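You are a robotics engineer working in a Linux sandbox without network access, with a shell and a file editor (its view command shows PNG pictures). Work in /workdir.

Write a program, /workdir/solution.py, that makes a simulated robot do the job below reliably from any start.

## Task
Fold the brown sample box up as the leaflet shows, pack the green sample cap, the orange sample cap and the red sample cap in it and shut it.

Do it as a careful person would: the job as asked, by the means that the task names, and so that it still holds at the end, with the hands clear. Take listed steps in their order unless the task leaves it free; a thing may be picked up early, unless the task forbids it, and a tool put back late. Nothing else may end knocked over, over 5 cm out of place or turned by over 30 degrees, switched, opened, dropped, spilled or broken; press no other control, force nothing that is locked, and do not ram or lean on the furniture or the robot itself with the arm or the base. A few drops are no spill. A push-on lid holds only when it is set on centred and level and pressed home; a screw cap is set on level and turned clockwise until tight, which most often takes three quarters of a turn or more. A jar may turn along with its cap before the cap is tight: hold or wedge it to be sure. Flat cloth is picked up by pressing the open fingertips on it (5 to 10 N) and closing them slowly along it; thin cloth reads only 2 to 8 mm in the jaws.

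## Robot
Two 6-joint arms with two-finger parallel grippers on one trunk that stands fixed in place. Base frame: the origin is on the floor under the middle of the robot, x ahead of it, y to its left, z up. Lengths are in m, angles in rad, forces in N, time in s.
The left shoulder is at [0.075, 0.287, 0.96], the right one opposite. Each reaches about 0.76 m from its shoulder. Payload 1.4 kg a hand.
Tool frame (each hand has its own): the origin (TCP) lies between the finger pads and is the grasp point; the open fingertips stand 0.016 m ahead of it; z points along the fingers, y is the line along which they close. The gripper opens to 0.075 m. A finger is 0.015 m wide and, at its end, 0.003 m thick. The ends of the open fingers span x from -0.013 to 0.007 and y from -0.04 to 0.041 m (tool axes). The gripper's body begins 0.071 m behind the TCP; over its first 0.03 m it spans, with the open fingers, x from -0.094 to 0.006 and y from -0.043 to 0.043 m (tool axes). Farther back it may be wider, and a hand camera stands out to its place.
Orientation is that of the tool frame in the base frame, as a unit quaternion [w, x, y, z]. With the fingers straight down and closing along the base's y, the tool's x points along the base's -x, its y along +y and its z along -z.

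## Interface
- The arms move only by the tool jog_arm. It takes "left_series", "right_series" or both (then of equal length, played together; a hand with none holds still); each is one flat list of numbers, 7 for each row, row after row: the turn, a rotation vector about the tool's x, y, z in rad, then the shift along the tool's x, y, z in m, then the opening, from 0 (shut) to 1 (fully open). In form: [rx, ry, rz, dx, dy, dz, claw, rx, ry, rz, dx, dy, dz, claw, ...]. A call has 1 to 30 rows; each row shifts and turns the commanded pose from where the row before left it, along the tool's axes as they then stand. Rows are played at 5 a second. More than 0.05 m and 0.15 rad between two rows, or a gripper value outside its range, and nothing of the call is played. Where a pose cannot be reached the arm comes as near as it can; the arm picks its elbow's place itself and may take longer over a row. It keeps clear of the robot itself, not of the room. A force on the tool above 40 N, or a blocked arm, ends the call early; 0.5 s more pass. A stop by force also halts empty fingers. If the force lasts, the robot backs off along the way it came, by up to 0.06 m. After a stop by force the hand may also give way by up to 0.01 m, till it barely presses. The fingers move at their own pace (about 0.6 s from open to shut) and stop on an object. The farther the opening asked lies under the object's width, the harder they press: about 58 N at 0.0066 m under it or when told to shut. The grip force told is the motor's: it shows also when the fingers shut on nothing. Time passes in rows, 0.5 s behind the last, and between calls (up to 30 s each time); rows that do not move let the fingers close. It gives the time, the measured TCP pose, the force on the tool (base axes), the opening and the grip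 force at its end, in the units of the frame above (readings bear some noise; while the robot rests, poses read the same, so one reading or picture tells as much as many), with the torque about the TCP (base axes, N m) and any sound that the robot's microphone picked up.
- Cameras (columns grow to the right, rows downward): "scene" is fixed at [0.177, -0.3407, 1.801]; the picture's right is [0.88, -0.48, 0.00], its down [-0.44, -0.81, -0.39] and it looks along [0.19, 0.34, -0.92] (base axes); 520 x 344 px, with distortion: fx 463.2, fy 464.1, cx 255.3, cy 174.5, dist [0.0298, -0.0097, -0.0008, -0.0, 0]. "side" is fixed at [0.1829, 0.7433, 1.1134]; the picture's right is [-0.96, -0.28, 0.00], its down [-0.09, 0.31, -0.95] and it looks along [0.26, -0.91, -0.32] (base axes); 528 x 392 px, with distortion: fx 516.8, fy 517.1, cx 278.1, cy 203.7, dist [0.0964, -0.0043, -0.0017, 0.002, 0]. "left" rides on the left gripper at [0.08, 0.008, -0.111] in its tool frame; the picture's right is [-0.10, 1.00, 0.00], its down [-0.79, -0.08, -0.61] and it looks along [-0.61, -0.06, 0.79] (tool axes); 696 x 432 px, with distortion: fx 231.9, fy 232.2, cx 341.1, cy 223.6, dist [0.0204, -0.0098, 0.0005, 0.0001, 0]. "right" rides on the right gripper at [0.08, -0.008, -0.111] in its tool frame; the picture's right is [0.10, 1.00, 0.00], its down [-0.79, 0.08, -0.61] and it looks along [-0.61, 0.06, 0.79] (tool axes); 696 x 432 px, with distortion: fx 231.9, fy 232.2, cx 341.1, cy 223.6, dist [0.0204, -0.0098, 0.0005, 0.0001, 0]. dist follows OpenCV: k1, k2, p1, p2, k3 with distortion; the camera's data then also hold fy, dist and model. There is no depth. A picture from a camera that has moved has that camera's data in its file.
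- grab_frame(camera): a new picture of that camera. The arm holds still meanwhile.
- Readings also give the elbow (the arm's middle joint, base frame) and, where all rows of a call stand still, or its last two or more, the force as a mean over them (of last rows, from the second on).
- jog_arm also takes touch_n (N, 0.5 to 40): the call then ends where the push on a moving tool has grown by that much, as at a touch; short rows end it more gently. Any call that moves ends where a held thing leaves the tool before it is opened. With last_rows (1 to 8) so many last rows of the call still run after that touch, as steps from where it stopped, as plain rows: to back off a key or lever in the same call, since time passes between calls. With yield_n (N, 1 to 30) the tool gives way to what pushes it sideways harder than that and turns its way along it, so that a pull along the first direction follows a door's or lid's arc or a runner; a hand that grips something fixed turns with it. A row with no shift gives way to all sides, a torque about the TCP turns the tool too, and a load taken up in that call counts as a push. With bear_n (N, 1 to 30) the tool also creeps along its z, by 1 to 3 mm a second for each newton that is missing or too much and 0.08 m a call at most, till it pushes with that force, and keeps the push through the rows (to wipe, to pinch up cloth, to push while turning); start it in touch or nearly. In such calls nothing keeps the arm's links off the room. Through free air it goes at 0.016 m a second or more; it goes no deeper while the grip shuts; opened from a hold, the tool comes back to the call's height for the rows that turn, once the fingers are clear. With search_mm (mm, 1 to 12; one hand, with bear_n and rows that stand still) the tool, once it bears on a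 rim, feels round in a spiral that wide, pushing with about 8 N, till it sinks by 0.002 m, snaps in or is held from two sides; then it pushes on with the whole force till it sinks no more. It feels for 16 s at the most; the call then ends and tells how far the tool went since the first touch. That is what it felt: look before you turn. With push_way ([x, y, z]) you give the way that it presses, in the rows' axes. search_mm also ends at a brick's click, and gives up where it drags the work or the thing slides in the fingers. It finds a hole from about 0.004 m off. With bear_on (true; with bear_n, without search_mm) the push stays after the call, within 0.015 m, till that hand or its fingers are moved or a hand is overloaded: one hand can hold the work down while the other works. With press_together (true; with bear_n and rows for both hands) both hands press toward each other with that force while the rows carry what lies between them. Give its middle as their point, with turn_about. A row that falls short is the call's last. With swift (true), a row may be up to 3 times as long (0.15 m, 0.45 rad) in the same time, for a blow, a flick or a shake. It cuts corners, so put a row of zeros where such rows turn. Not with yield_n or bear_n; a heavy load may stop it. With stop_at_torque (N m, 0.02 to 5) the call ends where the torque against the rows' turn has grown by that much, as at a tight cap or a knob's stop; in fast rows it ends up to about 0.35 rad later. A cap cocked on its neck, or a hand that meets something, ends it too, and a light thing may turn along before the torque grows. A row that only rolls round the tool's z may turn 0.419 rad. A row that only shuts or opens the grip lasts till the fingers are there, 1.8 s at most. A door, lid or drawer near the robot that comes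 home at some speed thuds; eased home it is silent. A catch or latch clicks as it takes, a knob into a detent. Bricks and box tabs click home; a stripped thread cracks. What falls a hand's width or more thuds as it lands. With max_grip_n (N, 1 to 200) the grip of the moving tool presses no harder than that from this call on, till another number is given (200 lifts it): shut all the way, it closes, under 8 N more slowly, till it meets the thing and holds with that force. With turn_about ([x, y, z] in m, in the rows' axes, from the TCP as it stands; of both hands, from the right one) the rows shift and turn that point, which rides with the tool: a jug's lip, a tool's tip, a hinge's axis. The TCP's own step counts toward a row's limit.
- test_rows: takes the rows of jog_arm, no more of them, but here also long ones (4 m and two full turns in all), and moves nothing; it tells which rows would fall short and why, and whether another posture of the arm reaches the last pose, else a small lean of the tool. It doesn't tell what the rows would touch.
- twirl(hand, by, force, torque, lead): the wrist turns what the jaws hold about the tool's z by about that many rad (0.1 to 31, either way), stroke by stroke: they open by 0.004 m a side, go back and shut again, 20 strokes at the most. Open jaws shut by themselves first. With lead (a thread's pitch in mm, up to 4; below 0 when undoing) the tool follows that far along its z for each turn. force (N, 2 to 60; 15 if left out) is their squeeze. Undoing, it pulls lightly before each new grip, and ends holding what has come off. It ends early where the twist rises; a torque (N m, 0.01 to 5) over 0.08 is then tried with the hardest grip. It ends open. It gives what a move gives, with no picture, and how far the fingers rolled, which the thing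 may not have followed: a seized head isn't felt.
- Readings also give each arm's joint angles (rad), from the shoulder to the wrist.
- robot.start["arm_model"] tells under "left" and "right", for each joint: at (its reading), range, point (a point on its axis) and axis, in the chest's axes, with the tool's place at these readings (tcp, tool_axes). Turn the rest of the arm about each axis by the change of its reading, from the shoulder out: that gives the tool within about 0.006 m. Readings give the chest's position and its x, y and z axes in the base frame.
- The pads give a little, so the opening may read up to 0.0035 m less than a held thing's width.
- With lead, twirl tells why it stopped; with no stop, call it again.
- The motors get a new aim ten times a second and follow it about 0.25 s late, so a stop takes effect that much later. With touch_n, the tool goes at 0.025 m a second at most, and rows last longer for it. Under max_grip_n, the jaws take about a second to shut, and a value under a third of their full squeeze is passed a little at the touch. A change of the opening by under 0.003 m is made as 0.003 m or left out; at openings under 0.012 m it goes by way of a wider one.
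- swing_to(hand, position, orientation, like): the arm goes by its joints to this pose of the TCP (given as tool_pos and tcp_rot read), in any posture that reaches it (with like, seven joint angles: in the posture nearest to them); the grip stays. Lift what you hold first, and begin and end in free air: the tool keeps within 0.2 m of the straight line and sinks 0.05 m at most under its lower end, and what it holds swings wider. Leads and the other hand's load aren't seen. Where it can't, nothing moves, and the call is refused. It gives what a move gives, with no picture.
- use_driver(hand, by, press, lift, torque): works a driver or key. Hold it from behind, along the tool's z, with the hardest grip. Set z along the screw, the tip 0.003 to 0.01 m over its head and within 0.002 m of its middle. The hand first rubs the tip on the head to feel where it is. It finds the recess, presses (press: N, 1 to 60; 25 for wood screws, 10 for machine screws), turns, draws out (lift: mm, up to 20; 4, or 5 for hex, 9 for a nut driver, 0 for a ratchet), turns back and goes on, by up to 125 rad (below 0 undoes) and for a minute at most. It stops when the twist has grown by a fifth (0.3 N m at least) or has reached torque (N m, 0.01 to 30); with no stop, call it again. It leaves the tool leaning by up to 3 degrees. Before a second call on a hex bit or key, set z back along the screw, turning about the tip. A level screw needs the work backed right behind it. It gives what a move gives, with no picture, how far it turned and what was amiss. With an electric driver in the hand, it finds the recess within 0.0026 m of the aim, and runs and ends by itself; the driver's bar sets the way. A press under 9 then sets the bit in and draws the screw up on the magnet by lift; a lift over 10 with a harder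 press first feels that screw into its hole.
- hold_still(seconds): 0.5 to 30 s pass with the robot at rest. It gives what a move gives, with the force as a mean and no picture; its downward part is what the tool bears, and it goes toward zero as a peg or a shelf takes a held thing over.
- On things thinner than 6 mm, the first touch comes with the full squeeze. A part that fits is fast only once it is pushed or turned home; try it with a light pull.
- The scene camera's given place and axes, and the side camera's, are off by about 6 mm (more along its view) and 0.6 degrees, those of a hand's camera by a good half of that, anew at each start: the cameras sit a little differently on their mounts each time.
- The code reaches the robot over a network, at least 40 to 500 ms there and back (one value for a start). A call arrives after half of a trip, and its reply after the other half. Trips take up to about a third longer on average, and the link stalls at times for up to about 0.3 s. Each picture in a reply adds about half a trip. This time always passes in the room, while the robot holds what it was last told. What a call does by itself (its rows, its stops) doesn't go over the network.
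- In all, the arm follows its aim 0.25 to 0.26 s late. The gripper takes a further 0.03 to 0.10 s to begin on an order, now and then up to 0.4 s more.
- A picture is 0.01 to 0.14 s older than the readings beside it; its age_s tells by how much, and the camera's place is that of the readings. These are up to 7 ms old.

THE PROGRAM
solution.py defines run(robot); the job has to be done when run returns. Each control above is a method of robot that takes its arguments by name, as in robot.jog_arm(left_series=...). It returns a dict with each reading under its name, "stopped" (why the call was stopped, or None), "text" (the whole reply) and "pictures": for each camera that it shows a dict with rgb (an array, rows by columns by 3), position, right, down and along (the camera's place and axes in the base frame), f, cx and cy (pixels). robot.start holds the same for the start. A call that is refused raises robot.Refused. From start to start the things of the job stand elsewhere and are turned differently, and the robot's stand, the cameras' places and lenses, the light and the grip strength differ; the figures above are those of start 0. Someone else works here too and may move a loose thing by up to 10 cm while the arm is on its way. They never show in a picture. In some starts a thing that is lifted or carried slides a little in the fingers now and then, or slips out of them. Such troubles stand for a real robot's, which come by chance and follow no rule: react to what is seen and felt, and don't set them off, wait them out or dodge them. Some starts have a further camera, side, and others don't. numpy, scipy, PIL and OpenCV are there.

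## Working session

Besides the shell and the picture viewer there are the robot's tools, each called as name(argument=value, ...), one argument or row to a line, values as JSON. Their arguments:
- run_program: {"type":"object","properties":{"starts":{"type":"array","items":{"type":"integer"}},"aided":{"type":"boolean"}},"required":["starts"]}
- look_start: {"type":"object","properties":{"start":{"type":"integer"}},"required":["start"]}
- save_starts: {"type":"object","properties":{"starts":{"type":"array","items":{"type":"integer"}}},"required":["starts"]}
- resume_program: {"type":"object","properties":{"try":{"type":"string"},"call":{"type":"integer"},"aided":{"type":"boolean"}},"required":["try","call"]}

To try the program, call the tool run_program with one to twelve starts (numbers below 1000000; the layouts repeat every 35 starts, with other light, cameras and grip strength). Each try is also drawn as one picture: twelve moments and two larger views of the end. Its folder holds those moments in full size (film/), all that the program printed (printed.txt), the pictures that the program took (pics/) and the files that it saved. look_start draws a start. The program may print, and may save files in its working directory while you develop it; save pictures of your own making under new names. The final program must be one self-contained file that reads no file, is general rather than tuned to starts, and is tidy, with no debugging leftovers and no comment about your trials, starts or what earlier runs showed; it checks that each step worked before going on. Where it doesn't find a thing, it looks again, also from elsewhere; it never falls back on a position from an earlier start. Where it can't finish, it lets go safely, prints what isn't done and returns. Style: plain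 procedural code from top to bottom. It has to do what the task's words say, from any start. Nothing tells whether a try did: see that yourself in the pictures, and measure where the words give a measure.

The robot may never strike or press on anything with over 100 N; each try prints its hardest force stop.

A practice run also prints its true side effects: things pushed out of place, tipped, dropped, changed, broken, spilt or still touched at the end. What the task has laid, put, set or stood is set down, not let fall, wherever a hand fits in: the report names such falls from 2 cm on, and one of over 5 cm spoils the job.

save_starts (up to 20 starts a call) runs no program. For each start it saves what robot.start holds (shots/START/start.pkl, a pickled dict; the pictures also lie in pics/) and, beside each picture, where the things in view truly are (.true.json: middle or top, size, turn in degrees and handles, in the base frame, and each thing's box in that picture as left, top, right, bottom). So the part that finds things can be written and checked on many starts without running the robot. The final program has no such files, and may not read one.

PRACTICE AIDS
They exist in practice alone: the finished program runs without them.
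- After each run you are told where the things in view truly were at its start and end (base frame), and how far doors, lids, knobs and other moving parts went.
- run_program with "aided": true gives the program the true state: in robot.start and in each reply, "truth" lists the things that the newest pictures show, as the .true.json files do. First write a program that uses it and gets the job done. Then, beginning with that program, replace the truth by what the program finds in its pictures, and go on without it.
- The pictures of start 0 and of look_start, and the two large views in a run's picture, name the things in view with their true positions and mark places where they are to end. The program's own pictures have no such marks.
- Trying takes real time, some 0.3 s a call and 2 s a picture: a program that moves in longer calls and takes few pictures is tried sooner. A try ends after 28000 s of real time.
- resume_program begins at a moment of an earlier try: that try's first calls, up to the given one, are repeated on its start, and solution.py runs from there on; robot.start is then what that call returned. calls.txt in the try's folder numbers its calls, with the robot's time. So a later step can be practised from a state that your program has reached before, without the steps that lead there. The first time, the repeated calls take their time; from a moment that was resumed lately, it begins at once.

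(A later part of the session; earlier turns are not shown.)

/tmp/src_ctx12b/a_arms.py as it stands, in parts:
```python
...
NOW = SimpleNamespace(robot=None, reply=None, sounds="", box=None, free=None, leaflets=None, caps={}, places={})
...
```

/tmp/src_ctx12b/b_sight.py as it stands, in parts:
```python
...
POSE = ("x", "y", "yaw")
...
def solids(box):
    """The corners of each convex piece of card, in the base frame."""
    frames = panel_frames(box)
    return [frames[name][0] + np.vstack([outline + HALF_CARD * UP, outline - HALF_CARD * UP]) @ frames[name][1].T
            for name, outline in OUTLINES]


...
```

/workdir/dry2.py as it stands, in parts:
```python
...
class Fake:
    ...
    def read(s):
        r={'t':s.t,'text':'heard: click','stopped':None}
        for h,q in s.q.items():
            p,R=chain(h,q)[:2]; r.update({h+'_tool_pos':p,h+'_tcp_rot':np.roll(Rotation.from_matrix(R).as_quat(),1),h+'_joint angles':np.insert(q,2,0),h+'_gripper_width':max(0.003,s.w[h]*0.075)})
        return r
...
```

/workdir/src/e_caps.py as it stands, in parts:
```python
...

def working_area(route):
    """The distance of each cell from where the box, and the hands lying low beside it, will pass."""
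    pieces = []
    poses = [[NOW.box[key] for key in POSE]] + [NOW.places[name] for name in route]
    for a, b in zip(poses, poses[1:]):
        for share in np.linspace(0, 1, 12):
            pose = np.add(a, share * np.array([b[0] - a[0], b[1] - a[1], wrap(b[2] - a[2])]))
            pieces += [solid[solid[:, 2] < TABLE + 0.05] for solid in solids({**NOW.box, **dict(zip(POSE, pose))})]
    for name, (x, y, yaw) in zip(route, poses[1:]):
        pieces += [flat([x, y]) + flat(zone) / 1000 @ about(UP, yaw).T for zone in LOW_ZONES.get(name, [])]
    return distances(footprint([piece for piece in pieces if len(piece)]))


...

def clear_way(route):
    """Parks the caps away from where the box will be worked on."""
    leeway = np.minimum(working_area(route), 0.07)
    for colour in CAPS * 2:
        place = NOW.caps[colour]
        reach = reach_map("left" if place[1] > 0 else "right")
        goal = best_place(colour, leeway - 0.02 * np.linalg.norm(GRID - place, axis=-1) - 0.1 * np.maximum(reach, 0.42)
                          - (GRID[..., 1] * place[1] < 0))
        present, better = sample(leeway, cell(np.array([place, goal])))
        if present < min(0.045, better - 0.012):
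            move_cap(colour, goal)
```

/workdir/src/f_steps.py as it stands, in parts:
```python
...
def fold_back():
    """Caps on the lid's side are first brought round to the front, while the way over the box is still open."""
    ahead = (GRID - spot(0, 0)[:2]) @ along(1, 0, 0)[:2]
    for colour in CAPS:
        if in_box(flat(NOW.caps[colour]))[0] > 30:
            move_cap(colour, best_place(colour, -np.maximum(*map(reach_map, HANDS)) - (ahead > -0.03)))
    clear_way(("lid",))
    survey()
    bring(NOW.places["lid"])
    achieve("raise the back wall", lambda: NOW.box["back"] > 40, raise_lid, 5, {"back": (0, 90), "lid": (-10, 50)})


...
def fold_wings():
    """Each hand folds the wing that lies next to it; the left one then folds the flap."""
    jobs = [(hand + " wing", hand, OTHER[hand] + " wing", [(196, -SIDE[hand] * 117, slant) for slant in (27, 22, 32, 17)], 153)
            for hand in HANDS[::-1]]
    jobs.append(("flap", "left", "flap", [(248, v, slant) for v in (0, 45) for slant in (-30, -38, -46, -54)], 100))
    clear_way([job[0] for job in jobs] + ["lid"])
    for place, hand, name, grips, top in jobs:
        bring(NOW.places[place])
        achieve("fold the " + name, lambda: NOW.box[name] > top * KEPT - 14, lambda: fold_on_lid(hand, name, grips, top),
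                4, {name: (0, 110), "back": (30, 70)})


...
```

```bash
cd /workdir && python3 - <<'E'
p='src/f_steps.py'; s=open(p).read()
s=s.replace('clear_way(("lid",))','clear_way(("lid", "right wing", "left wing", "flap", "lid"), back=48)')
s=s.replace('''    clear_way([job[0] for job in jobs] + ["lid"])
''','')
open(p,'w').write(s)
p='src/e_caps.py'; s=open(p).read()
s=s.replace('def working_area(route):','def working_area(route, box):').replace('solids({**NOW.box, **dict(zip(POSE, pose))})','solids({**box, **dict(zip(POSE, pose))})')
s=s.replace('''def clear_way(route):
    """Parks the caps away from where the box will be worked on."""
    leeway = np.minimum(working_area(route), 0.07)''','''def clear_way(route, **folds):
    """Parks the caps away from where the box, with the given folds, will be worked on."""
    leeway = np.minimum(working_area(route, {**NOW.box, **folds}), 0.07)''')
open(p,'w').write(s)
E
(python3 dry2.py 2 14 19 23 > v/d1.txt & python3 dry2.py 29 32 7 8 > v/d2.txt; wait); cat v/d1.txt v/d2.txt | grep -v "arms 3\|box 4"; cat exp/f2.py; ./b.sh exp/f2.py; cp -r src /tmp/src_ctx13a
```

```text
2 0.20 0.60 -0.50 t1051 0100101121110 g[37 23]>[30 41] o[42-38]>[42-41] g[30 41]>[25-14] g[25-14]>[27-28]
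      leafL -18 come<hover<take<fold_ear l[47 16 82]
      leafL -18 come<carry_cap<carry_cap<move_cap l[30 41 83] r[ 27 -34  91]
      table 2 fork<fold<stand_up<fold_sides l[41  6 74]
14 0.15 0.61 -0.45 t1074 0100101111110 g[44 12]>[24 40] o[27-29]>[39-40] r[46-35]>[47-39] g[24 40]>[24-18] g[24-18]>[27-30]
      leafL -0 come<get_behind<prop_lid<raise_lid l[32 15 83]
      leafL 4 come<hover<take<fold_on_lid l[35 20 93]
      leafL 5 come<hover<take<fold_ear l[48 16 82]
      leafL 6 come<get_behind<lower_lid<close_lid l[33  8 89]
19 0.20 0.59 -0.35 t1089 0100101121110 g[43 30]>[26 45] o[28-11]>[27-30] r[39-14]>[54-30] g[26 45]>[25-10] g[25-10]>[25-20]
      leafB -0 drag_stroke<fold_sides l[31 13 74] r[53 -4 74]
23 0.25 0.74 -0.30 t1107 0100102121110 g[46 32]>[30 46] o[48-11]>[60-26] r[34-21]>[30-26] g[30 46]>[30-8] g[30-8]>[38-22]
29 0.25 0.74 -0.50 t1089 0100102121110 g[48 22]>[34 41] o[32-30]>[30-39] g[34 41]>[30-17] g[30-17]>[30-30]
      leafL -13 come<carry_cap<carry_cap<move_cap l[48 22 83] r[ 27 -34  91]
      leafL -8 come<hover<take<fold_ear l[48 16 82]
32 0.30 0.77 -0.45 t1123 0100102032110 g[40 18]>[37 41] o[41-33]>[46-40] r[54-34]>[55-40] g[37 41]>[35-18] g[35-18]>[35-22]
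7 0.30 0.73 -0.35 t1102 0100102032110 g[50 37]>[35 45] o[36-16]>[60-30] r[45-27]>[61-22] g[35 45]>[35-14] g[35-14]>[35-22]
8 0.15 0.62 -0.35 t1069 0100101121110 g[24 33]>[25 39] o[52-11]>[52-30] r[38-23]>[60-26] g[25 39]>[22-12] g[22-12]>[26-22]
      leafB -37 carry_cap<carry_cap<move_cap<clear_way r[ 60 -26  83]
      leafB -37 carry_cap<carry_cap<move_cap<pack r[ 60 -26  75]
      leafB -37 come<carry_cap<carry_cap<move_cap l[27 30 91] r[ 60 -26  83]
      leafB -23 drag_stroke<fold_sides l[44 22 78] r[ 43 -12  78]
```

run_program(
  starts=[37,14,19,23,64,32,42,43],
  aided=true,
)

```text
start 37: the program ran to its end; ended at 1300 s after 674 calls; force stops 0; side effects: none; picture: runs/065_start37/film.png
truly, at the start (base frame, m): brown sample box middle [0.377, -0.04, 0.741], turned -166.0 degrees; sample cap middle [0.368, 0.231, 0.753], turned 111.0 degrees; brown sample box inside top [0.377, -0.042, 0.743], turned -166.0 degrees; sample cap middle [0.272, -0.4, 0.753], turned 124.0 degrees; sample cap middle [0.415, -0.38, 0.753], turned 139.0 degrees; brown sample box right front ear middle [0.237, 0.017, 0.741], turned to -0.0 degrees (shut 90.0, open 0.0); brown sample box right side middle [0.258, -0.069, 0.741], turned to 0.0 degrees (shut 90.0, open 0.0); brown sample box front wall middle [0.356, 0.044, 0.741], turned to -0.0 degrees (shut 90.0, open 0.0); brown sample box wall top middle [0.35, 0.068, 0.741], turned to -0.0 degrees (shut 90.0, open 0.0); brown sample box right lid wing middle [0.309, -0.234, 0.741], turned to 0.0 degrees (shut 90.0, open 0.0); brown sample box inner wall middle [0.344, 0.09, 0.741], turned to 0.0 degrees (shut 90.0, open 0.0); brown sample box right back ear middle [0.279, -0.153, 0.741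], turned to 0.0 degrees (shut 90.0, open 0.0); brown sample box lid middle [0.417, -0.205, 0.741], turned to -0.0 degrees (shut 90.0, open 0.0); brown sample box lid flap middle [0.435, -0.28, 0.741], turned to 0.0 degrees (shut 90.0, open 0.0); brown sample box back wall middle [0.397, -0.125, 0.741], turned to -0.0 degrees (shut 90.0, open 0.0); brown sample box left front ear middle [0.474, 0.075, 0.741], turned to -0.0 degrees (shut 90.0, open 0.0)
truly, at the end (base frame, m): brown sample box middle [0.365, -0.053, 0.741], turned 7.0 degrees; sample cap middle [0.295, -0.074, 0.773], turned 108.0 degrees; brown sample box inside top [0.365, -0.052, 0.743], turned 7.0 degrees; sample cap middle [0.356, -0.032, 0.756], turned 163.0 degrees; sample cap middle [0.418, -0.059, 0.756], turned 147.0 degrees; brown sample box lid flap middle [0.342, 0.132, 0.867], turned to 56.5 degrees (shut 90.0, open 0.0); brown sample box lid middle [0.348, 0.089, 0.81], turned to -0.0 degrees (shut 90.0, open 0.0); brown sample box left lid wing middle [0.252, 0.069, 0.823], turned to 89.1 degrees (shut 90.0, open 0.0); brown sample box left front ear middle [0.298, -0.125, 0.762], turned to 89.5 degrees (shut 90.0, open 0.0); brown sample box wall top middle [0.373, -0.116, 0.783], turned to 87.5 degrees (shut 90.0, open 0.0); brown sample box right lid wing middle [0.445, 0.093, 0.823], turned to 89.7 degrees (shut 90.0, open 0.0); brown sample box front wall middle [0.373, -0.12, 0.762], turned to 89.3 degrees (shut 90.0, open 0.0); brown sample box inner wall middle [0.372, -0.113, 0.763], turned to 91.5 degrees (shut 90.0, open 0.0); brown sample box left side middle [0.265, -0.066, 0.762], turned to 90.5 degrees (shut 90.0, open 0.0); brown sample box right front ear middle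 [0.449, -0.107, 0.762], turned to 89.5 degrees (shut 90.0, open 0.0); leaflet middle [0.504, 0.5, 0.873], turned -90.0 degrees
truly, parts that move: brown sample box right front ear turns from 90 (shut) to 0 (open) degrees: -0 at the start, -27.9 to 145.4 on the way, 89.5 at the end; brown sample box right side turns from 90 (shut) to 0 (open) degrees: 0 at the start, 0 to 148.2 on the way, 88.9 at the end; brown sample box front wall turns from 90 (shut) to 0 (open) degrees: -0 at the start, -0.3 to 90.6 on the way, 89.3 at the end; brown sample box wall top turns from 90 (shut) to 0 (open) degrees: -0 at the start, -0.1 to 98.6 on the way, 87.5 at the end; brown sample box right lid wing turns from 90 (shut) to 0 (open) degrees: 0 at the start, 0 to 151.7 on the way, 89.7 at the end; brown sample box inner wall turns from 90 (shut) to 0 (open) degrees: 0 at the start, -2.5 to 110.6 on the way, 91.5 at the end; brown sample box right back ear turns from 90 (shut) to 0 (open) degrees: 0 at the start, -28.6 to 144.6 on the way, 85.5 at the end; brown sample box lid turns from 90 (shut) to 0 (open) degrees: -0 at the start, -0.3 to 9.2 on the way, -0 at the end
green cap: the fingers don't get down beside it
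green cap: it doesn't get down to its place
green cap: it isn't where it was
green cap: it isn't where it was
green cap: it isn't where it was
green cap: it isn't where it was
green cap: it isn't where it was
Stopped: couldn't move the green cap. Not done: packing the caps, shutting the lid.

start 14: the program ran to its end; ended at 1297 s after 673 calls; force stops 0; side effects: none; picture: runs/065_start14/film.png
truly, at the start (base frame, m): brown sample box middle [0.343, -0.08, 0.741], turned -110.0 degrees; sample cap middle [0.443, 0.119, 0.753], turned 42.0 degrees; brown sample box inside top [0.345, -0.08, 0.743], turned -110.0 degrees; sample cap middle [0.273, -0.288, 0.753], turned -27.0 degrees; sample cap middle [0.459, -0.352, 0.753], turned 77.0 degrees; brown sample box front wall middle [0.261, -0.05, 0.741], turned to -0.0 degrees (shut 90.0, open 0.0); brown sample box wall top middle [0.238, -0.042, 0.741], turned to -0.0 degrees (shut 90.0, open 0.0); brown sample box inner wall middle [0.216, -0.034, 0.741], turned to 0.0 degrees (shut 90.0, open 0.0); brown sample box left front ear middle [0.301, 0.065, 0.741], turned to 0.0 degrees (shut 90.0, open 0.0); brown sample box left side middle [0.384, 0.035, 0.741], turned to 0.0 degrees (shut 90.0, open 0.0); brown sample box right back ear middle [0.383, -0.224, 0.741], turned to 0.0 degrees (shut 90.0, open 0.0); brown sample box right front ear middle [0.218, -0.165, 0.741], turned to 0.0 degrees (shut 90.0, open 0.0); brown sample box right side middle [0.302, -0.195, 0.741], turned to 0.0 degrees (shut 90.0, open 0.0); brown sample box right lid wing middle [0.467, -0.244, 0.741], turned to 0.0 degrees (shut 90.0, open 0.0); brown sample box back wall middle [0.425, -0.109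, 0.741], turned to -0.0 degrees (shut 90.0, open 0.0); brown sample box left back ear middle [0.466, 0.006, 0.741], turned to 0.0 degrees (shut 90.0, open 0.0)
truly, at the end (base frame, m): brown sample box middle [0.354, -0.136, 0.741], turned 8.0 degrees; sample cap middle [0.289, -0.157, 0.756], turned -47.0 degrees; brown sample box inside top [0.354, -0.135, 0.743], turned 8.0 degrees; sample cap middle [0.34, -0.119, 0.756], turned 10.0 degrees; sample cap middle [0.404, -0.144, 0.756], turned 83.0 degrees; brown sample box wall top middle [0.363, -0.199, 0.782], turned to 92.2 degrees (shut 90.0, open 0.0); brown sample box left front ear middle [0.288, -0.21, 0.762], turned to 89.5 degrees (shut 90.0, open 0.0); brown sample box front wall middle [0.363, -0.203, 0.762], turned to 89.3 degrees (shut 90.0, open 0.0); brown sample box inner wall middle [0.362, -0.196, 0.762], turned to 86.8 degrees (shut 90.0, open 0.0); brown sample box lid flap middle [0.326, 0.059, 0.855], turned to 58.8 degrees (shut 90.0, open 0.0); brown sample box left side middle [0.253, -0.151, 0.762], turned to 90.3 degrees (shut 90.0, open 0.0); brown sample box right front ear middle [0.438, -0.189, 0.762], turned to 89.5 degrees (shut 90.0, open 0.0); brown sample box left back ear middle [0.267, -0.083, 0.762], turned to 85.8 degrees (shut 90.0, open 0.0); brown sample box right side middle [0.454, -0.122, 0.762], turned to 89.5 degrees (shut 90.0, open 0.0); brown sample box lid middle [0.333, 0.011, 0.802], turned to -0.0 degrees (shut 90.0, open 0.0); brown sample box left lid wing middle [0.238, -0.009, 0.816], turned to 89.5 degrees (shut 90.0, open 0.0)
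truly, parts that move: brown sample box front wall turns from 90 (shut) to 0 (open) degrees: -0 at the start, -0.2 to 90.7 on the way, 89.3 at the end; brown sample box wall top turns from 90 (shut) to 0 (open) degrees: -0 at the start, -0.1 to 98.5 on the way, 92.2 at the end; brown sample box inner wall turns from 90 (shut) to 0 (open) degrees: 0 at the start, -1.3 to 106.6 on the way, 86.8 at the end; brown sample box left front ear turns from 90 (shut) to 0 (open) degrees: 0 at the start, -33.6 to 146.3 on the way, 89.5 at the end; brown sample box left side turns from 90 (shut) to 0 (open) degrees: 0 at the start, -0.1 to 149.5 on the way, 90.3 at the end; brown sample box right back ear turns from 90 (shut) to 0 (open) degrees: 0 at the start, -32.7 to 145.3 on the way, 85.8 at the end; brown sample box right front ear turns from 90 (shut) to 0 (open) degrees: 0 at the start, -32 to 146.5 on the way, 89.5 at the end; brown sample box right side turns from 90 (shut) to 0 (open) degrees: 0 at the start, -0.1 to 149.1 on the way, 89.5 at the end
green cap: a move was cut short (None)
green cap: it isn't where it was
Stopped: the caps don't all lie in the box. Not done: packing the caps, shutting the lid.

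start 19: the program ran to its end; ended at 1248 s after 659 calls; force stops 0; side effects: none; picture: runs/065_start19/film.png
truly, at the start (base frame, m): brown sample box middle [0.318, 0.105, 0.741], turned -101.0 degrees; sample cap middle [0.433, 0.299, 0.753], turned 170.0 degrees; brown sample box inside top [0.32, 0.104, 0.743], turned -101.0 degrees; sample cap middle [0.285, -0.11, 0.753], turned -147.0 degrees; sample cap middle [0.388, -0.142, 0.753], turned -147.0 degrees; brown sample box left side middle [0.341, 0.225, 0.741], turned to 0.0 degrees (shut 90.0, open 0.0); brown sample box left front ear middle [0.253, 0.241, 0.741], turned to 0.0 degrees (shut 90.0, open 0.0); brown sample box right side middle [0.296, -0.016, 0.741], turned to 0.0 degrees (shut 90.0, open 0.0); brown sample box right back ear middle [0.381, -0.031, 0.741], turned to 0.0 degrees (shut 90.0, open 0.0); brown sample box left back ear middle [0.426, 0.208, 0.741], turned to 0.0 degrees (shut 90.0, open 0.0); brown sample box front wall middle [0.232, 0.121, 0.741], turned to -0.0 degrees (shut 90.0, open 0.0); brown sample box right front ear middle [0.209, 0.001, 0.741], turned to -0.0 degrees (shut 90.0, open 0.0); brown sample box wall top middle [0.209, 0.125, 0.741], turned to -0.0 degrees (shut 90.0, open 0.0); brown sample box right lid wing middle [0.467, -0.037, 0.741], turned to 0.0 degrees (shut 90.0, open 0.0); brown sample box inner wall middle [0.186, 0.129, 0.741], turned to -0.0 degrees (shut 90.0, open 0.0); brown sample box back wall middle [0.404, 0.089, 0.741], turned to -0.0 degrees (shut 90.0, open 0.0)
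truly, at the end (base frame, m): brown sample box middle [0.364, -0.051, 0.741], turned 8.0 degrees; sample cap middle [0.356, -0.026, 0.756], turned 177.0 degrees; brown sample box inside top [0.364, -0.05, 0.743], turned 8.0 degrees; sample cap middle [0.309, -0.067, 0.756], turned -63.0 degrees; sample cap middle [0.422, -0.052, 0.756], turned -95.0 degrees; brown sample box left front ear middle [0.298, -0.125, 0.762], turned to 89.5 degrees (shut 90.0, open 0.0); brown sample box wall top middle [0.373, -0.114, 0.783], turned to 88.7 degrees (shut 90.0, open 0.0); brown sample box front wall middle [0.373, -0.118, 0.762], turned to 89.3 degrees (shut 90.0, open 0.0); brown sample box inner wall middle [0.372, -0.111, 0.763], turned to 90.3 degrees (shut 90.0, open 0.0); brown sample box lid flap middle [0.372, -0.106, 0.761], turned to 84.2 degrees (shut 90.0, open 0.0); brown sample box left side middle [0.264, -0.066, 0.762], turned to 90.5 degrees (shut 90.0, open 0.0); brown sample box left lid wing middle [0.267, -0.06, 0.765], turned to 88.5 degrees (shut 90.0, open 0.0); brown sample box back wall middle [0.355, 0.016, 0.762], turned to 87.0 degrees (shut 90.0, open 0.0); brown sample box right front ear middle [0.448, -0.104, 0.762], turned to 89.5 degrees (shut 90.0, open 0.0); brown sample box lid middle [0.363, -0.044, 0.78], turned to 95.2 degrees (shut 90.0, open 0.0); brown sample box left back ear middle [0.278, 0.001, 0.762], turned to 89.3 degrees (shut 90.0, open 0.0)
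truly, parts that move: brown sample box left side turns from 90 (shut) to 0 (open) degrees: 0 at the start, 0 to 149 on the way, 90.5 at the end; brown sample box left front ear turns from 90 (shut) to 0 (open) degrees: 0 at the start, -31.3 to 146.2 on the way, 89.5 at the end; brown sample box right side turns from 90 (shut) to 0 (open) degrees: 0 at the start, -0.1 to 148.6 on the way, 89.6 at the end; brown sample box right back ear turns from 90 (shut) to 0 (open) degrees: 0 at the start, -30.5 to 145.1 on the way, 89.3 at the end; brown sample box left back ear turns from 90 (shut) to 0 (open) degrees: 0 at the start, -31.9 to 145.5 on the way, 89.3 at the end; brown sample box front wall turns from 90 (shut) to 0 (open) degrees: -0 at the start, -0.3 to 90.7 on the way, 89.3 at the end; brown sample box right front ear turns from 90 (shut) to 0 (open) degrees: -0 at the start, -29.8 to 145.7 on the way, 89.5 at the end; brown sample box wall top turns from 90 (shut) to 0 (open) degrees: -0 at the start, -0.1 to 98.6 on the way, 88.7 at the end
orange cap: it isn't where it was
The box is folded, packed and shut.

start 23: the program ran to its end; ended at 1190 s after 626 calls; force stops 0; side effects: none; picture: runs/065_start23/film.png
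truly, at the start (base frame, m): brown sample box middle [0.467, 0.089, 0.741], turned -89.0 degrees; sample cap middle [0.458, 0.321, 0.753], turned -122.0 degrees; brown sample box inside top [0.469, 0.089, 0.743], turned -89.0 degrees; sample cap middle [0.48, -0.107, 0.753], turned -94.0 degrees; sample cap middle [0.341, -0.213, 0.753], turned -84.0 degrees; brown sample box left front ear middle [0.377, 0.209, 0.741], turned to 0.0 degrees (shut 90.0, open 0.0); brown sample box inner wall middle [0.333, 0.087, 0.741], turned to 0.0 degrees (shut 90.0, open 0.0); brown sample box wall top middle [0.356, 0.087, 0.741], turned to -0.0 degrees (shut 90.0, open 0.0); brown sample box front wall middle [0.38, 0.087, 0.741], turned to -0.0 degrees (shut 90.0, open 0.0); brown sample box left side middle [0.466, 0.211, 0.741], turned to 0.0 degrees (shut 90.0, open 0.0); brown sample box right front ear middle [0.38, -0.034, 0.741], turned to 0.0 degrees (shut 90.0, open 0.0); brown sample box left back ear middle [0.552, 0.211, 0.741], turned to 0.0 degrees (shut 90.0, open 0.0); brown sample box back wall middle [0.555, 0.09, 0.741], turned to -0.0 degrees (shut 90.0, open 0.0); brown sample box right side middle [0.469, -0.034, 0.741], turned to 0.0 degrees (shut 90.0, open 0.0); brown sample box left lid wing middle [0.638, 0.203, 0.741], turned to 0.0 degrees (shut 90.0, open 0.0); brown sample box lid middle [0.637, 0.091, 0.741], turned to -0.0 degrees (shut 90.0, open 0.0)
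truly, at the end (base frame, m): brown sample box middle [0.367, 0.0, 0.741], turned 9.0 degrees; sample cap middle [0.357, 0.023, 0.756], turned -86.0 degrees; brown sample box inside top [0.366, 0.001, 0.743], turned 9.0 degrees; sample cap middle [0.422, -0.002, 0.756], turned -87.0 degrees; sample cap middle [0.309, -0.022, 0.756], turned -78.0 degrees; brown sample box left back ear middle [0.28, 0.051, 0.762], turned to 89.3 degrees (shut 90.0, open 0.0); brown sample box back wall middle [0.356, 0.067, 0.762], turned to 87.1 degrees (shut 90.0, open 0.0); brown sample box left front ear middle [0.301, -0.074, 0.762], turned to 89.5 degrees (shut 90.0, open 0.0); brown sample box wall top middle [0.376, -0.063, 0.783], turned to 88.1 degrees (shut 90.0, open 0.0); brown sample box front wall middle [0.377, -0.066, 0.762], turned to 89.3 degrees (shut 90.0, open 0.0); brown sample box right back ear middle [0.434, 0.074, 0.762], turned to 89.3 degrees (shut 90.0, open 0.0); brown sample box inner wall middle [0.376, -0.059, 0.763], turned to 90.9 degrees (shut 90.0, open 0.0); brown sample box lid flap middle [0.375, -0.055, 0.76], turned to 83.5 degrees (shut 90.0, open 0.0); brown sample box lid middle [0.366, 0.007, 0.779], turned to 95.9 degrees (shut 90.0, open 0.0); brown sample box left lid wing middle [0.27, -0.01, 0.764], turned to 89.6 degrees (shut 90.0, open 0.0); brown sample box left side middle [0.266, -0.016, 0.762], turned to 90.5 degrees (shut 90.0, open 0.0)
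truly, parts that move: brown sample box left front ear turns from 90 (shut) to 0 (open) degrees: 0 at the start, -31.7 to 145.7 on the way, 89.5 at the end; brown sample box inner wall turns from 90 (shut) to 0 (open) degrees: 0 at the start, -2.2 to 110.4 on the way, 90.9 at the end; brown sample box wall top turns from 90 (shut) to 0 (open) degrees: -0 at the start, -0.1 to 98.5 on the way, 88.1 at the end; brown sample box front wall turns from 90 (shut) to 0 (open) degrees: -0 at the start, -0.1 to 90.9 on the way, 89.3 at the end; brown sample box left side turns from 90 (shut) to 0 (open) degrees: 0 at the start, -0.1 to 149.1 on the way, 90.5 at the end; brown sample box right front ear turns from 90 (shut) to 0 (open) degrees: 0 at the start, -29.1 to 145.3 on the way, 89.5 at the end; brown sample box left back ear turns from 90 (shut) to 0 (open) degrees: 0 at the start, -32.3 to 145.3 on the way, 89.3 at the end; brown sample box back wall turns from 90 (shut) to 0 (open) degrees: -0 at the start, -0.5 to 90.7 on the way, 87.1 at the end
The box is folded, packed and shut.

start 64: the program ran to its end; ended at 1219 s after 636 calls; force stops 0; side effects: none; picture: runs/065_start64/film.png
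truly, at the start (base frame, m): brown sample box middle [0.469, -0.087, 0.741], turned -51.0 degrees; sample cap middle [0.485, 0.221, 0.753], turned 63.0 degrees; brown sample box inside top [0.47, -0.086, 0.743], turned -51.0 degrees; sample cap middle [0.321, -0.296, 0.753], turned 168.0 degrees; sample cap middle [0.43, -0.386, 0.753], turned 135.0 degrees; brown sample box left front ear middle [0.323, -0.048, 0.741], turned to 0.0 degrees (shut 90.0, open 0.0); brown sample box left side middle [0.392, 0.008, 0.741], turned to 0.0 degrees (shut 90.0, open 0.0); brown sample box inner wall middle [0.364, -0.171, 0.741], turned to 0.0 degrees (shut 90.0, open 0.0); brown sample box left back ear middle [0.46, 0.062, 0.741], turned to 0.0 degrees (shut 90.0, open 0.0); brown sample box wall top middle [0.382, -0.157, 0.741], turned to -0.0 degrees (shut 90.0, open 0.0); brown sample box front wall middle [0.401, -0.142, 0.741], turned to -0.0 degrees (shut 90.0, open 0.0); brown sample box right front ear middle [0.476, -0.238, 0.741], turned to 0.0 degrees (shut 90.0, open 0.0); brown sample box left lid wing middle [0.532, 0.108, 0.741], turned to 0.0 degrees (shut 90.0, open 0.0); brown sample box back wall middle [0.537, -0.032, 0.741], turned to -0.0 degrees (shut 90.0, open 0.0); brown sample box right side middle [0.545, -0.182, 0.741], turned to 0.0 degrees (shut 90.0, open 0.0); brown sample box lid middle [0.601, 0.019, 0.741], turned to -0.0 degrees (shut 90.0, open 0.0)
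truly, at the end (base frame, m): brown sample box middle [0.376, -0.052, 0.741], turned 7.0 degrees; sample cap middle [0.362, -0.031, 0.756], turned 70.0 degrees; brown sample box inside top [0.376, -0.05, 0.743], turned 7.0 degrees; sample cap middle [0.316, -0.073, 0.756], turned -171.0 degrees; sample cap middle [0.426, -0.058, 0.756], turned 141.0 degrees; brown sample box left front ear middle [0.309, -0.125, 0.762], turned to 89.5 degrees (shut 90.0, open 0.0); brown sample box wall top middle [0.384, -0.115, 0.782], turned to 91.0 degrees (shut 90.0, open 0.0); brown sample box front wall middle [0.385, -0.118, 0.762], turned to 89.3 degrees (shut 90.0, open 0.0); brown sample box inner wall middle [0.384, -0.111, 0.762], turned to 88.0 degrees (shut 90.0, open 0.0); brown sample box lid flap middle [0.383, -0.107, 0.76], turned to 83.5 degrees (shut 90.0, open 0.0); brown sample box left side middle [0.275, -0.065, 0.762], turned to 89.7 degrees (shut 90.0, open 0.0); brown sample box left lid wing middle [0.279, -0.059, 0.764], turned to 89.5 degrees (shut 90.0, open 0.0); brown sample box right front ear middle [0.459, -0.105, 0.762], turned to 89.5 degrees (shut 90.0, open 0.0); brown sample box lid middle [0.375, -0.045, 0.779], turned to 95.9 degrees (shut 90.0, open 0.0); brown sample box back wall middle [0.367, 0.015, 0.762], turned to 87.1 degrees (shut 90.0, open 0.0); leaflet middle [0.554, 0.5, 0.873], turned -90.0 degrees
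truly, parts that move: brown sample box left front ear turns from 90 (shut) to 0 (open) degrees: 0 at the start, -32.6 to 147.1 on the way, 89.5 at the end; brown sample box left side turns from 90 (shut) to 0 (open) degrees: 0 at the start, 0 to 149.3 on the way, 89.7 at the end; brown sample box inner wall turns from 90 (shut) to 0 (open) degrees: 0 at the start, -1.9 to 109.6 on the way, 88 at the end; brown sample box left back ear turns from 90 (shut) to 0 (open) degrees: 0 at the start, -33.2 to 143.9 on the way, 89.3 at the end; brown sample box wall top turns from 90 (shut) to 0 (open) degrees: -0 at the start, -0 to 98.6 on the way, 91 at the end; brown sample box front wall turns from 90 (shut) to 0 (open) degrees: -0 at the start, -0.3 to 90.7 on the way, 89.3 at the end; brown sample box right front ear turns from 90 (shut) to 0 (open) degrees: 0 at the start, -28.5 to 145.4 on the way, 89.5 at the end; brown sample box left lid wing turns from 90 (shut) to 0 (open) degrees: 0 at the start, 0 to 152.7 on the way, 89.5 at the end
green cap: the fingers don't get down beside it
The box is folded, packed and shut.

start 32: the program ran to its end; ended at 1300 s after 698 calls; force stops 0; side effects: first off green is still touched; first off green was dropped, not set down; sample cap was let fall 73 cm into its place; picture: runs/065_start32/film.png
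truly, at the start (base frame, m): brown sample box middle [0.472, -0.092, 0.741], turned -117.0 degrees; sample cap middle [0.396, 0.18, 0.753], turned -112.0 degrees; brown sample box inside top [0.473, -0.093, 0.743], turned -117.0 degrees; sample cap middle [0.414, -0.33, 0.753], turned -93.0 degrees; sample cap middle [0.542, -0.34, 0.753], turned 120.0 degrees; brown sample box right front ear middle [0.337, -0.161, 0.741], turned to 0.0 degrees (shut 90.0, open 0.0); brown sample box inner wall middle [0.352, -0.031, 0.741], turned to 0.0 degrees (shut 90.0, open 0.0); brown sample box right side middle [0.416, -0.201, 0.741], turned to 0.0 degrees (shut 90.0, open 0.0); brown sample box wall top middle [0.372, -0.042, 0.741], turned to -0.0 degrees (shut 90.0, open 0.0); brown sample box front wall middle [0.394, -0.053, 0.741], turned to -0.0 degrees (shut 90.0, open 0.0); brown sample box left front ear middle [0.447, 0.057, 0.741], turned to 0.0 degrees (shut 90.0, open 0.0); brown sample box right back ear middle [0.494, -0.24, 0.741], turned to 0.0 degrees (shut 90.0, open 0.0); brown sample box left side middle [0.527, 0.017, 0.741], turned to 0.0 degrees (shut 90.0, open 0.0); brown sample box right lid wing middle [0.574, -0.27, 0.741], turned to 0.0 degrees (shut 90.0, open 0.0); brown sample box back wall middle [0.549, -0.132, 0.741], turned to -0.0 degrees (shut 90.0, open 0.0); brown sample box lid middle [0.623, -0.169, 0.741], turned to -0.0 degrees (shut 90.0, open 0.0)
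truly, at the end (base frame, m): brown sample box middle [0.187, -0.073, 0.149], turned 147.0 degrees; sample cap middle [0.108, -0.089, 0.153], turned 30.0 degrees; brown sample box inside top [0.185, -0.073, 0.149], turned 147.0 degrees; sample cap middle [0.156, -0.096, 0.078], turned 63.0 degrees; sample cap middle [0.167, -0.038, 0.078], turned -103.0 degrees
truly, parts that move: brown sample box right front ear turns from 90 (shut) to 0 (open) degrees: 0 at the start, -29 to 145.4 on the way, 89.5 at the end; brown sample box inner wall turns from 90 (shut) to 0 (open) degrees: 0 at the start, -1.5 to 109.6 on the way, 85.8 at the end; brown sample box right side turns from 90 (shut) to 0 (open) degrees: 0 at the start, -0.1 to 148.5 on the way, 89.6 at the end; brown sample box wall top turns from 90 (shut) to 0 (open) degrees: -0 at the start, -0.1 to 98.5 on the way, 93.2 at the end; brown sample box front wall turns from 90 (shut) to 0 (open) degrees: -0 at the start, -0.3 to 90.7 on the way, 89.3 at the end; brown sample box left front ear turns from 90 (shut) to 0 (open) degrees: 0 at the start, -28.6 to 146.1 on the way, 89.5 at the end; brown sample box right back ear turns from 90 (shut) to 0 (open) degrees: 0 at the start, -29.7 to 146.8 on the way, 85.1 at the end; brown sample box left side turns from 90 (shut) to 0 (open) degrees: 0 at the start, -0.1 to 148.4 on the way, 90 at the end
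Stopped: the box can't be made out in the pictures. Not done: packing the caps, shutting the lid.

start 42: the program ran to its end; ended at 94 s after 52 calls; force stops 0; side effects: none; picture: runs/065_start42/film.png
truly, at the start (base frame, m): brown sample box middle [0.503, 0.077, 0.741], turned -170.0 degrees; sample cap middle [0.505, 0.373, 0.753], turned 50.0 degrees; brown sample box inside top [0.503, 0.075, 0.743], turned -170.0 degrees; sample cap middle [0.359, -0.161, 0.753], turned 61.0 degrees; sample cap middle [0.453, -0.267, 0.753], turned 53.0 degrees; brown sample box right front ear middle [0.368, 0.144, 0.741], turned to -0.0 degrees (shut 90.0, open 0.0); brown sample box right side middle [0.382, 0.057, 0.741], turned to 0.0 degrees (shut 90.0, open 0.0); brown sample box right lid wing middle [0.421, -0.111, 0.741], turned to 0.0 degrees (shut 90.0, open 0.0); brown sample box right back ear middle [0.397, -0.029, 0.741], turned to 0.0 degrees (shut 90.0, open 0.0); brown sample box front wall middle [0.488, 0.163, 0.741], turned to -0.0 degrees (shut 90.0, open 0.0); brown sample box wall top middle [0.484, 0.186, 0.741], turned to -0.0 degrees (shut 90.0, open 0.0); brown sample box inner wall middle [0.481, 0.21, 0.741], turned to 0.0 degrees (shut 90.0, open 0.0); brown sample box lid middle [0.531, -0.09, 0.741], turned to -0.0 degrees (shut 90.0, open 0.0); brown sample box back wall middle [0.517, -0.009, 0.741], turned to -0.0 degrees (shut 90.0, open 0.0); brown sample box lid flap middle [0.544, -0.167, 0.741], turned to 0.0 degrees (shut 90.0, open 0.0); brown sample box left front ear middle [0.608, 0.185, 0.741], turned to -0.0 degrees (shut 90.0, open 0.0)
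truly, at the end (base frame, m): brown sample box middle [0.503, 0.077, 0.741], turned -170.0 degrees; sample cap middle [0.505, 0.373, 0.753], turned 50.0 degrees; brown sample box inside top [0.503, 0.075, 0.743], turned -170.0 degrees; sample cap middle [0.359, -0.161, 0.753], turned 61.0 degrees; sample cap middle [0.453, -0.267, 0.753], turned 53.0 degrees; brown sample box right front ear middle [0.368, 0.144, 0.741], turned to -0.0 degrees (shut 90.0, open 0.0); brown sample box inner wall middle [0.481, 0.21, 0.741], turned to 0.0 degrees (shut 90.0, open 0.0); brown sample box wall top middle [0.484, 0.186, 0.741], turned to -0.0 degrees (shut 90.0, open 0.0); brown sample box front wall middle [0.488, 0.163, 0.741], turned to -0.0 degrees (shut 90.0, open 0.0); brown sample box right lid wing middle [0.421, -0.111, 0.741], turned to 0.0 degrees (shut 90.0, open 0.0)
truly, parts that move: brown sample box right front ear turns from 90 (shut) to 0 (open) degrees: -0 at the start, -0 to -0 on the way, -0 at the end; brown sample box right side turns from 90 (shut) to 0 (open) degrees: 0 at the start, 0 to 0 on the way, 0 at the end; brown sample box right lid wing turns from 90 (shut) to 0 (open) degrees: 0 at the start, 0 to 0 on the way, 0 at the end; brown sample box right back ear turns from 90 (shut) to 0 (open) degrees: 0 at the start, 0 to 0 on the way, 0 at the end; brown sample box front wall turns from 90 (shut) to 0 (open) degrees: -0 at the start, -0 to -0 on the way, -0 at the end; brown sample box wall top turns from 90 (shut) to 0 (open) degrees: -0 at the start, -0 to -0 on the way, -0 at the end; brown sample box inner wall turns from 90 (shut) to 0 (open) degrees: 0 at the start, 0 to 0 on the way, 0 at the end; brown sample box lid turns from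 90 (shut) to 0 (open) degrees: -0 at the start, -0 to -0 on the way, -0 at the end
green cap: the green cap is out of reach
Stopped: the green cap isn't to be seen. Not done: the sides, the ears, the front wall, the back wall, the wings and the flap, packing the caps, shutting the lid.

start 43: the program ran to its end; ended at 858 s after 445 calls; force stops 0; side effects: none; picture: runs/065_start43/film.png
truly, at the start (base frame, m): brown sample box middle [0.392, 0.092, 0.741], turned 159.0 degrees; sample cap middle [0.242, 0.33, 0.753], turned -109.0 degrees; brown sample box inside top [0.391, 0.091, 0.743], turned 159.0 degrees; sample cap middle [0.516, -0.111, 0.753], turned 103.0 degrees; sample cap middle [0.38, -0.232, 0.753], turned -111.0 degrees; brown sample box lid flap middle [0.302, -0.137, 0.741], turned to 0.0 degrees (shut 90.0, open 0.0); brown sample box lid middle [0.33, -0.065, 0.741], turned to -0.0 degrees (shut 90.0, open 0.0); brown sample box left lid wing middle [0.433, -0.109, 0.741], turned to 0.0 degrees (shut 90.0, open 0.0); brown sample box right lid wing middle [0.225, -0.026, 0.741], turned to 0.0 degrees (shut 90.0, open 0.0); brown sample box back wall middle [0.36, 0.011, 0.741], turned to -0.0 degrees (shut 90.0, open 0.0); brown sample box right side middle [0.278, 0.137, 0.741], turned to 0.0 degrees (shut 90.0, open 0.0); brown sample box right back ear middle [0.247, 0.056, 0.741], turned to 0.0 degrees (shut 90.0, open 0.0); brown sample box right front ear middle [0.311, 0.22, 0.741], turned to -0.0 degrees (shut 90.0, open 0.0); brown sample box left back ear middle [0.474, -0.033, 0.741], turned to 0.0 degrees (shut 90.0, open 0.0); brown sample box front wall middle [0.424, 0.174, 0.741], turned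 to -0.0 degrees (shut 90.0, open 0.0); brown sample box wall top middle [0.433, 0.196, 0.741], turned to -0.0 degrees (shut 90.0, open 0.0)
truly, at the end (base frame, m): brown sample box middle [0.338, 0.01, 0.741], turned 9.0 degrees; sample cap middle [0.216, -0.097, 0.753], turned -109.0 degrees; brown sample box inside top [0.337, 0.011, 0.743], turned 9.0 degrees; sample cap middle [0.513, -0.283, 0.753], turned 103.0 degrees; sample cap middle [0.586, -0.25, 0.753], turned -111.0 degrees; brown sample box lid flap middle [0.298, 0.253, 0.742], turned to 0.1 degrees (shut 90.0, open 0.0); brown sample box lid middle [0.311, 0.177, 0.742], turned to -0.1 degrees (shut 90.0, open 0.0); brown sample box left lid wing middle [0.2, 0.162, 0.742], turned to 0.7 degrees (shut 90.0, open 0.0); brown sample box right lid wing middle [0.421, 0.197, 0.742], turned to 0.6 degrees (shut 90.0, open 0.0); brown sample box back wall middle [0.324, 0.096, 0.742], turned to 0.1 degrees (shut 90.0, open 0.0); brown sample box left back ear middle [0.25, 0.062, 0.762], turned to 85.1 degrees (shut 90.0, open 0.0); brown sample box right back ear middle [0.405, 0.087, 0.762], turned to 84.9 degrees (shut 90.0, open 0.0); brown sample box left front ear middle [0.273, -0.065, 0.762], turned to 89.5 degrees (shut 90.0, open 0.0); brown sample box wall top middle [0.348, -0.053, 0.783], turned to 90.4 degrees (shut 90.0, open 0.0); brown sample box front wall middle [0.348, -0.056, 0.762], turned to 89.3 degrees (shut 90.0, open 0.0); brown sample box inner wall middle [0.347, -0.049, 0.762], turned to 88.6 degrees (shut 90.0, open 0.0)
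truly, parts that move: brown sample box lid flap turns from 90 (shut) to 0 (open) degrees: 0 at the start, 0 to 0.2 on the way, 0.1 at the end; brown sample box lid turns from 90 (shut) to 0 (open) degrees: -0 at the start, -0.1 to 0.2 on the way, -0.1 at the end; brown sample box left lid wing turns from 90 (shut) to 0 (open) degrees: 0 at the start, 0 to 0.9 on the way, 0.7 at the end; brown sample box right lid wing turns from 90 (shut) to 0 (open) degrees: 0 at the start, 0 to 0.8 on the way, 0.6 at the end; brown sample box back wall turns from 90 (shut) to 0 (open) degrees: -0 at the start, -0.4 to 0.5 on the way, 0.1 at the end; brown sample box right side turns from 90 (shut) to 0 (open) degrees: 0 at the start, 0 to 148.8 on the way, 89.1 at the end; brown sample box right back ear turns from 90 (shut) to 0 (open) degrees: 0 at the start, -31.3 to 145 on the way, 84.9 at the end; brown sample box right front ear turns from 90 (shut) to 0 (open) degrees: -0 at the start, -30.7 to 145.1 on the way, 89.5 at the end
green cap: a move was cut short (stopped in row 14 (right hand): the arm was blocked (arm near the robot's body); the commanded pose is now the measured one)
green cap: a move was cut short (None)
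green cap: a move was cut short (None)
green cap: a move was cut short (None)
green cap: a move was cut short (None)
green cap: a move was cut short (None)
green cap: a move was cut short (None)
Stopped: couldn't move the green cap. Not done: the back wall, the wings and the flap, packing the caps, shutting the lid.
```

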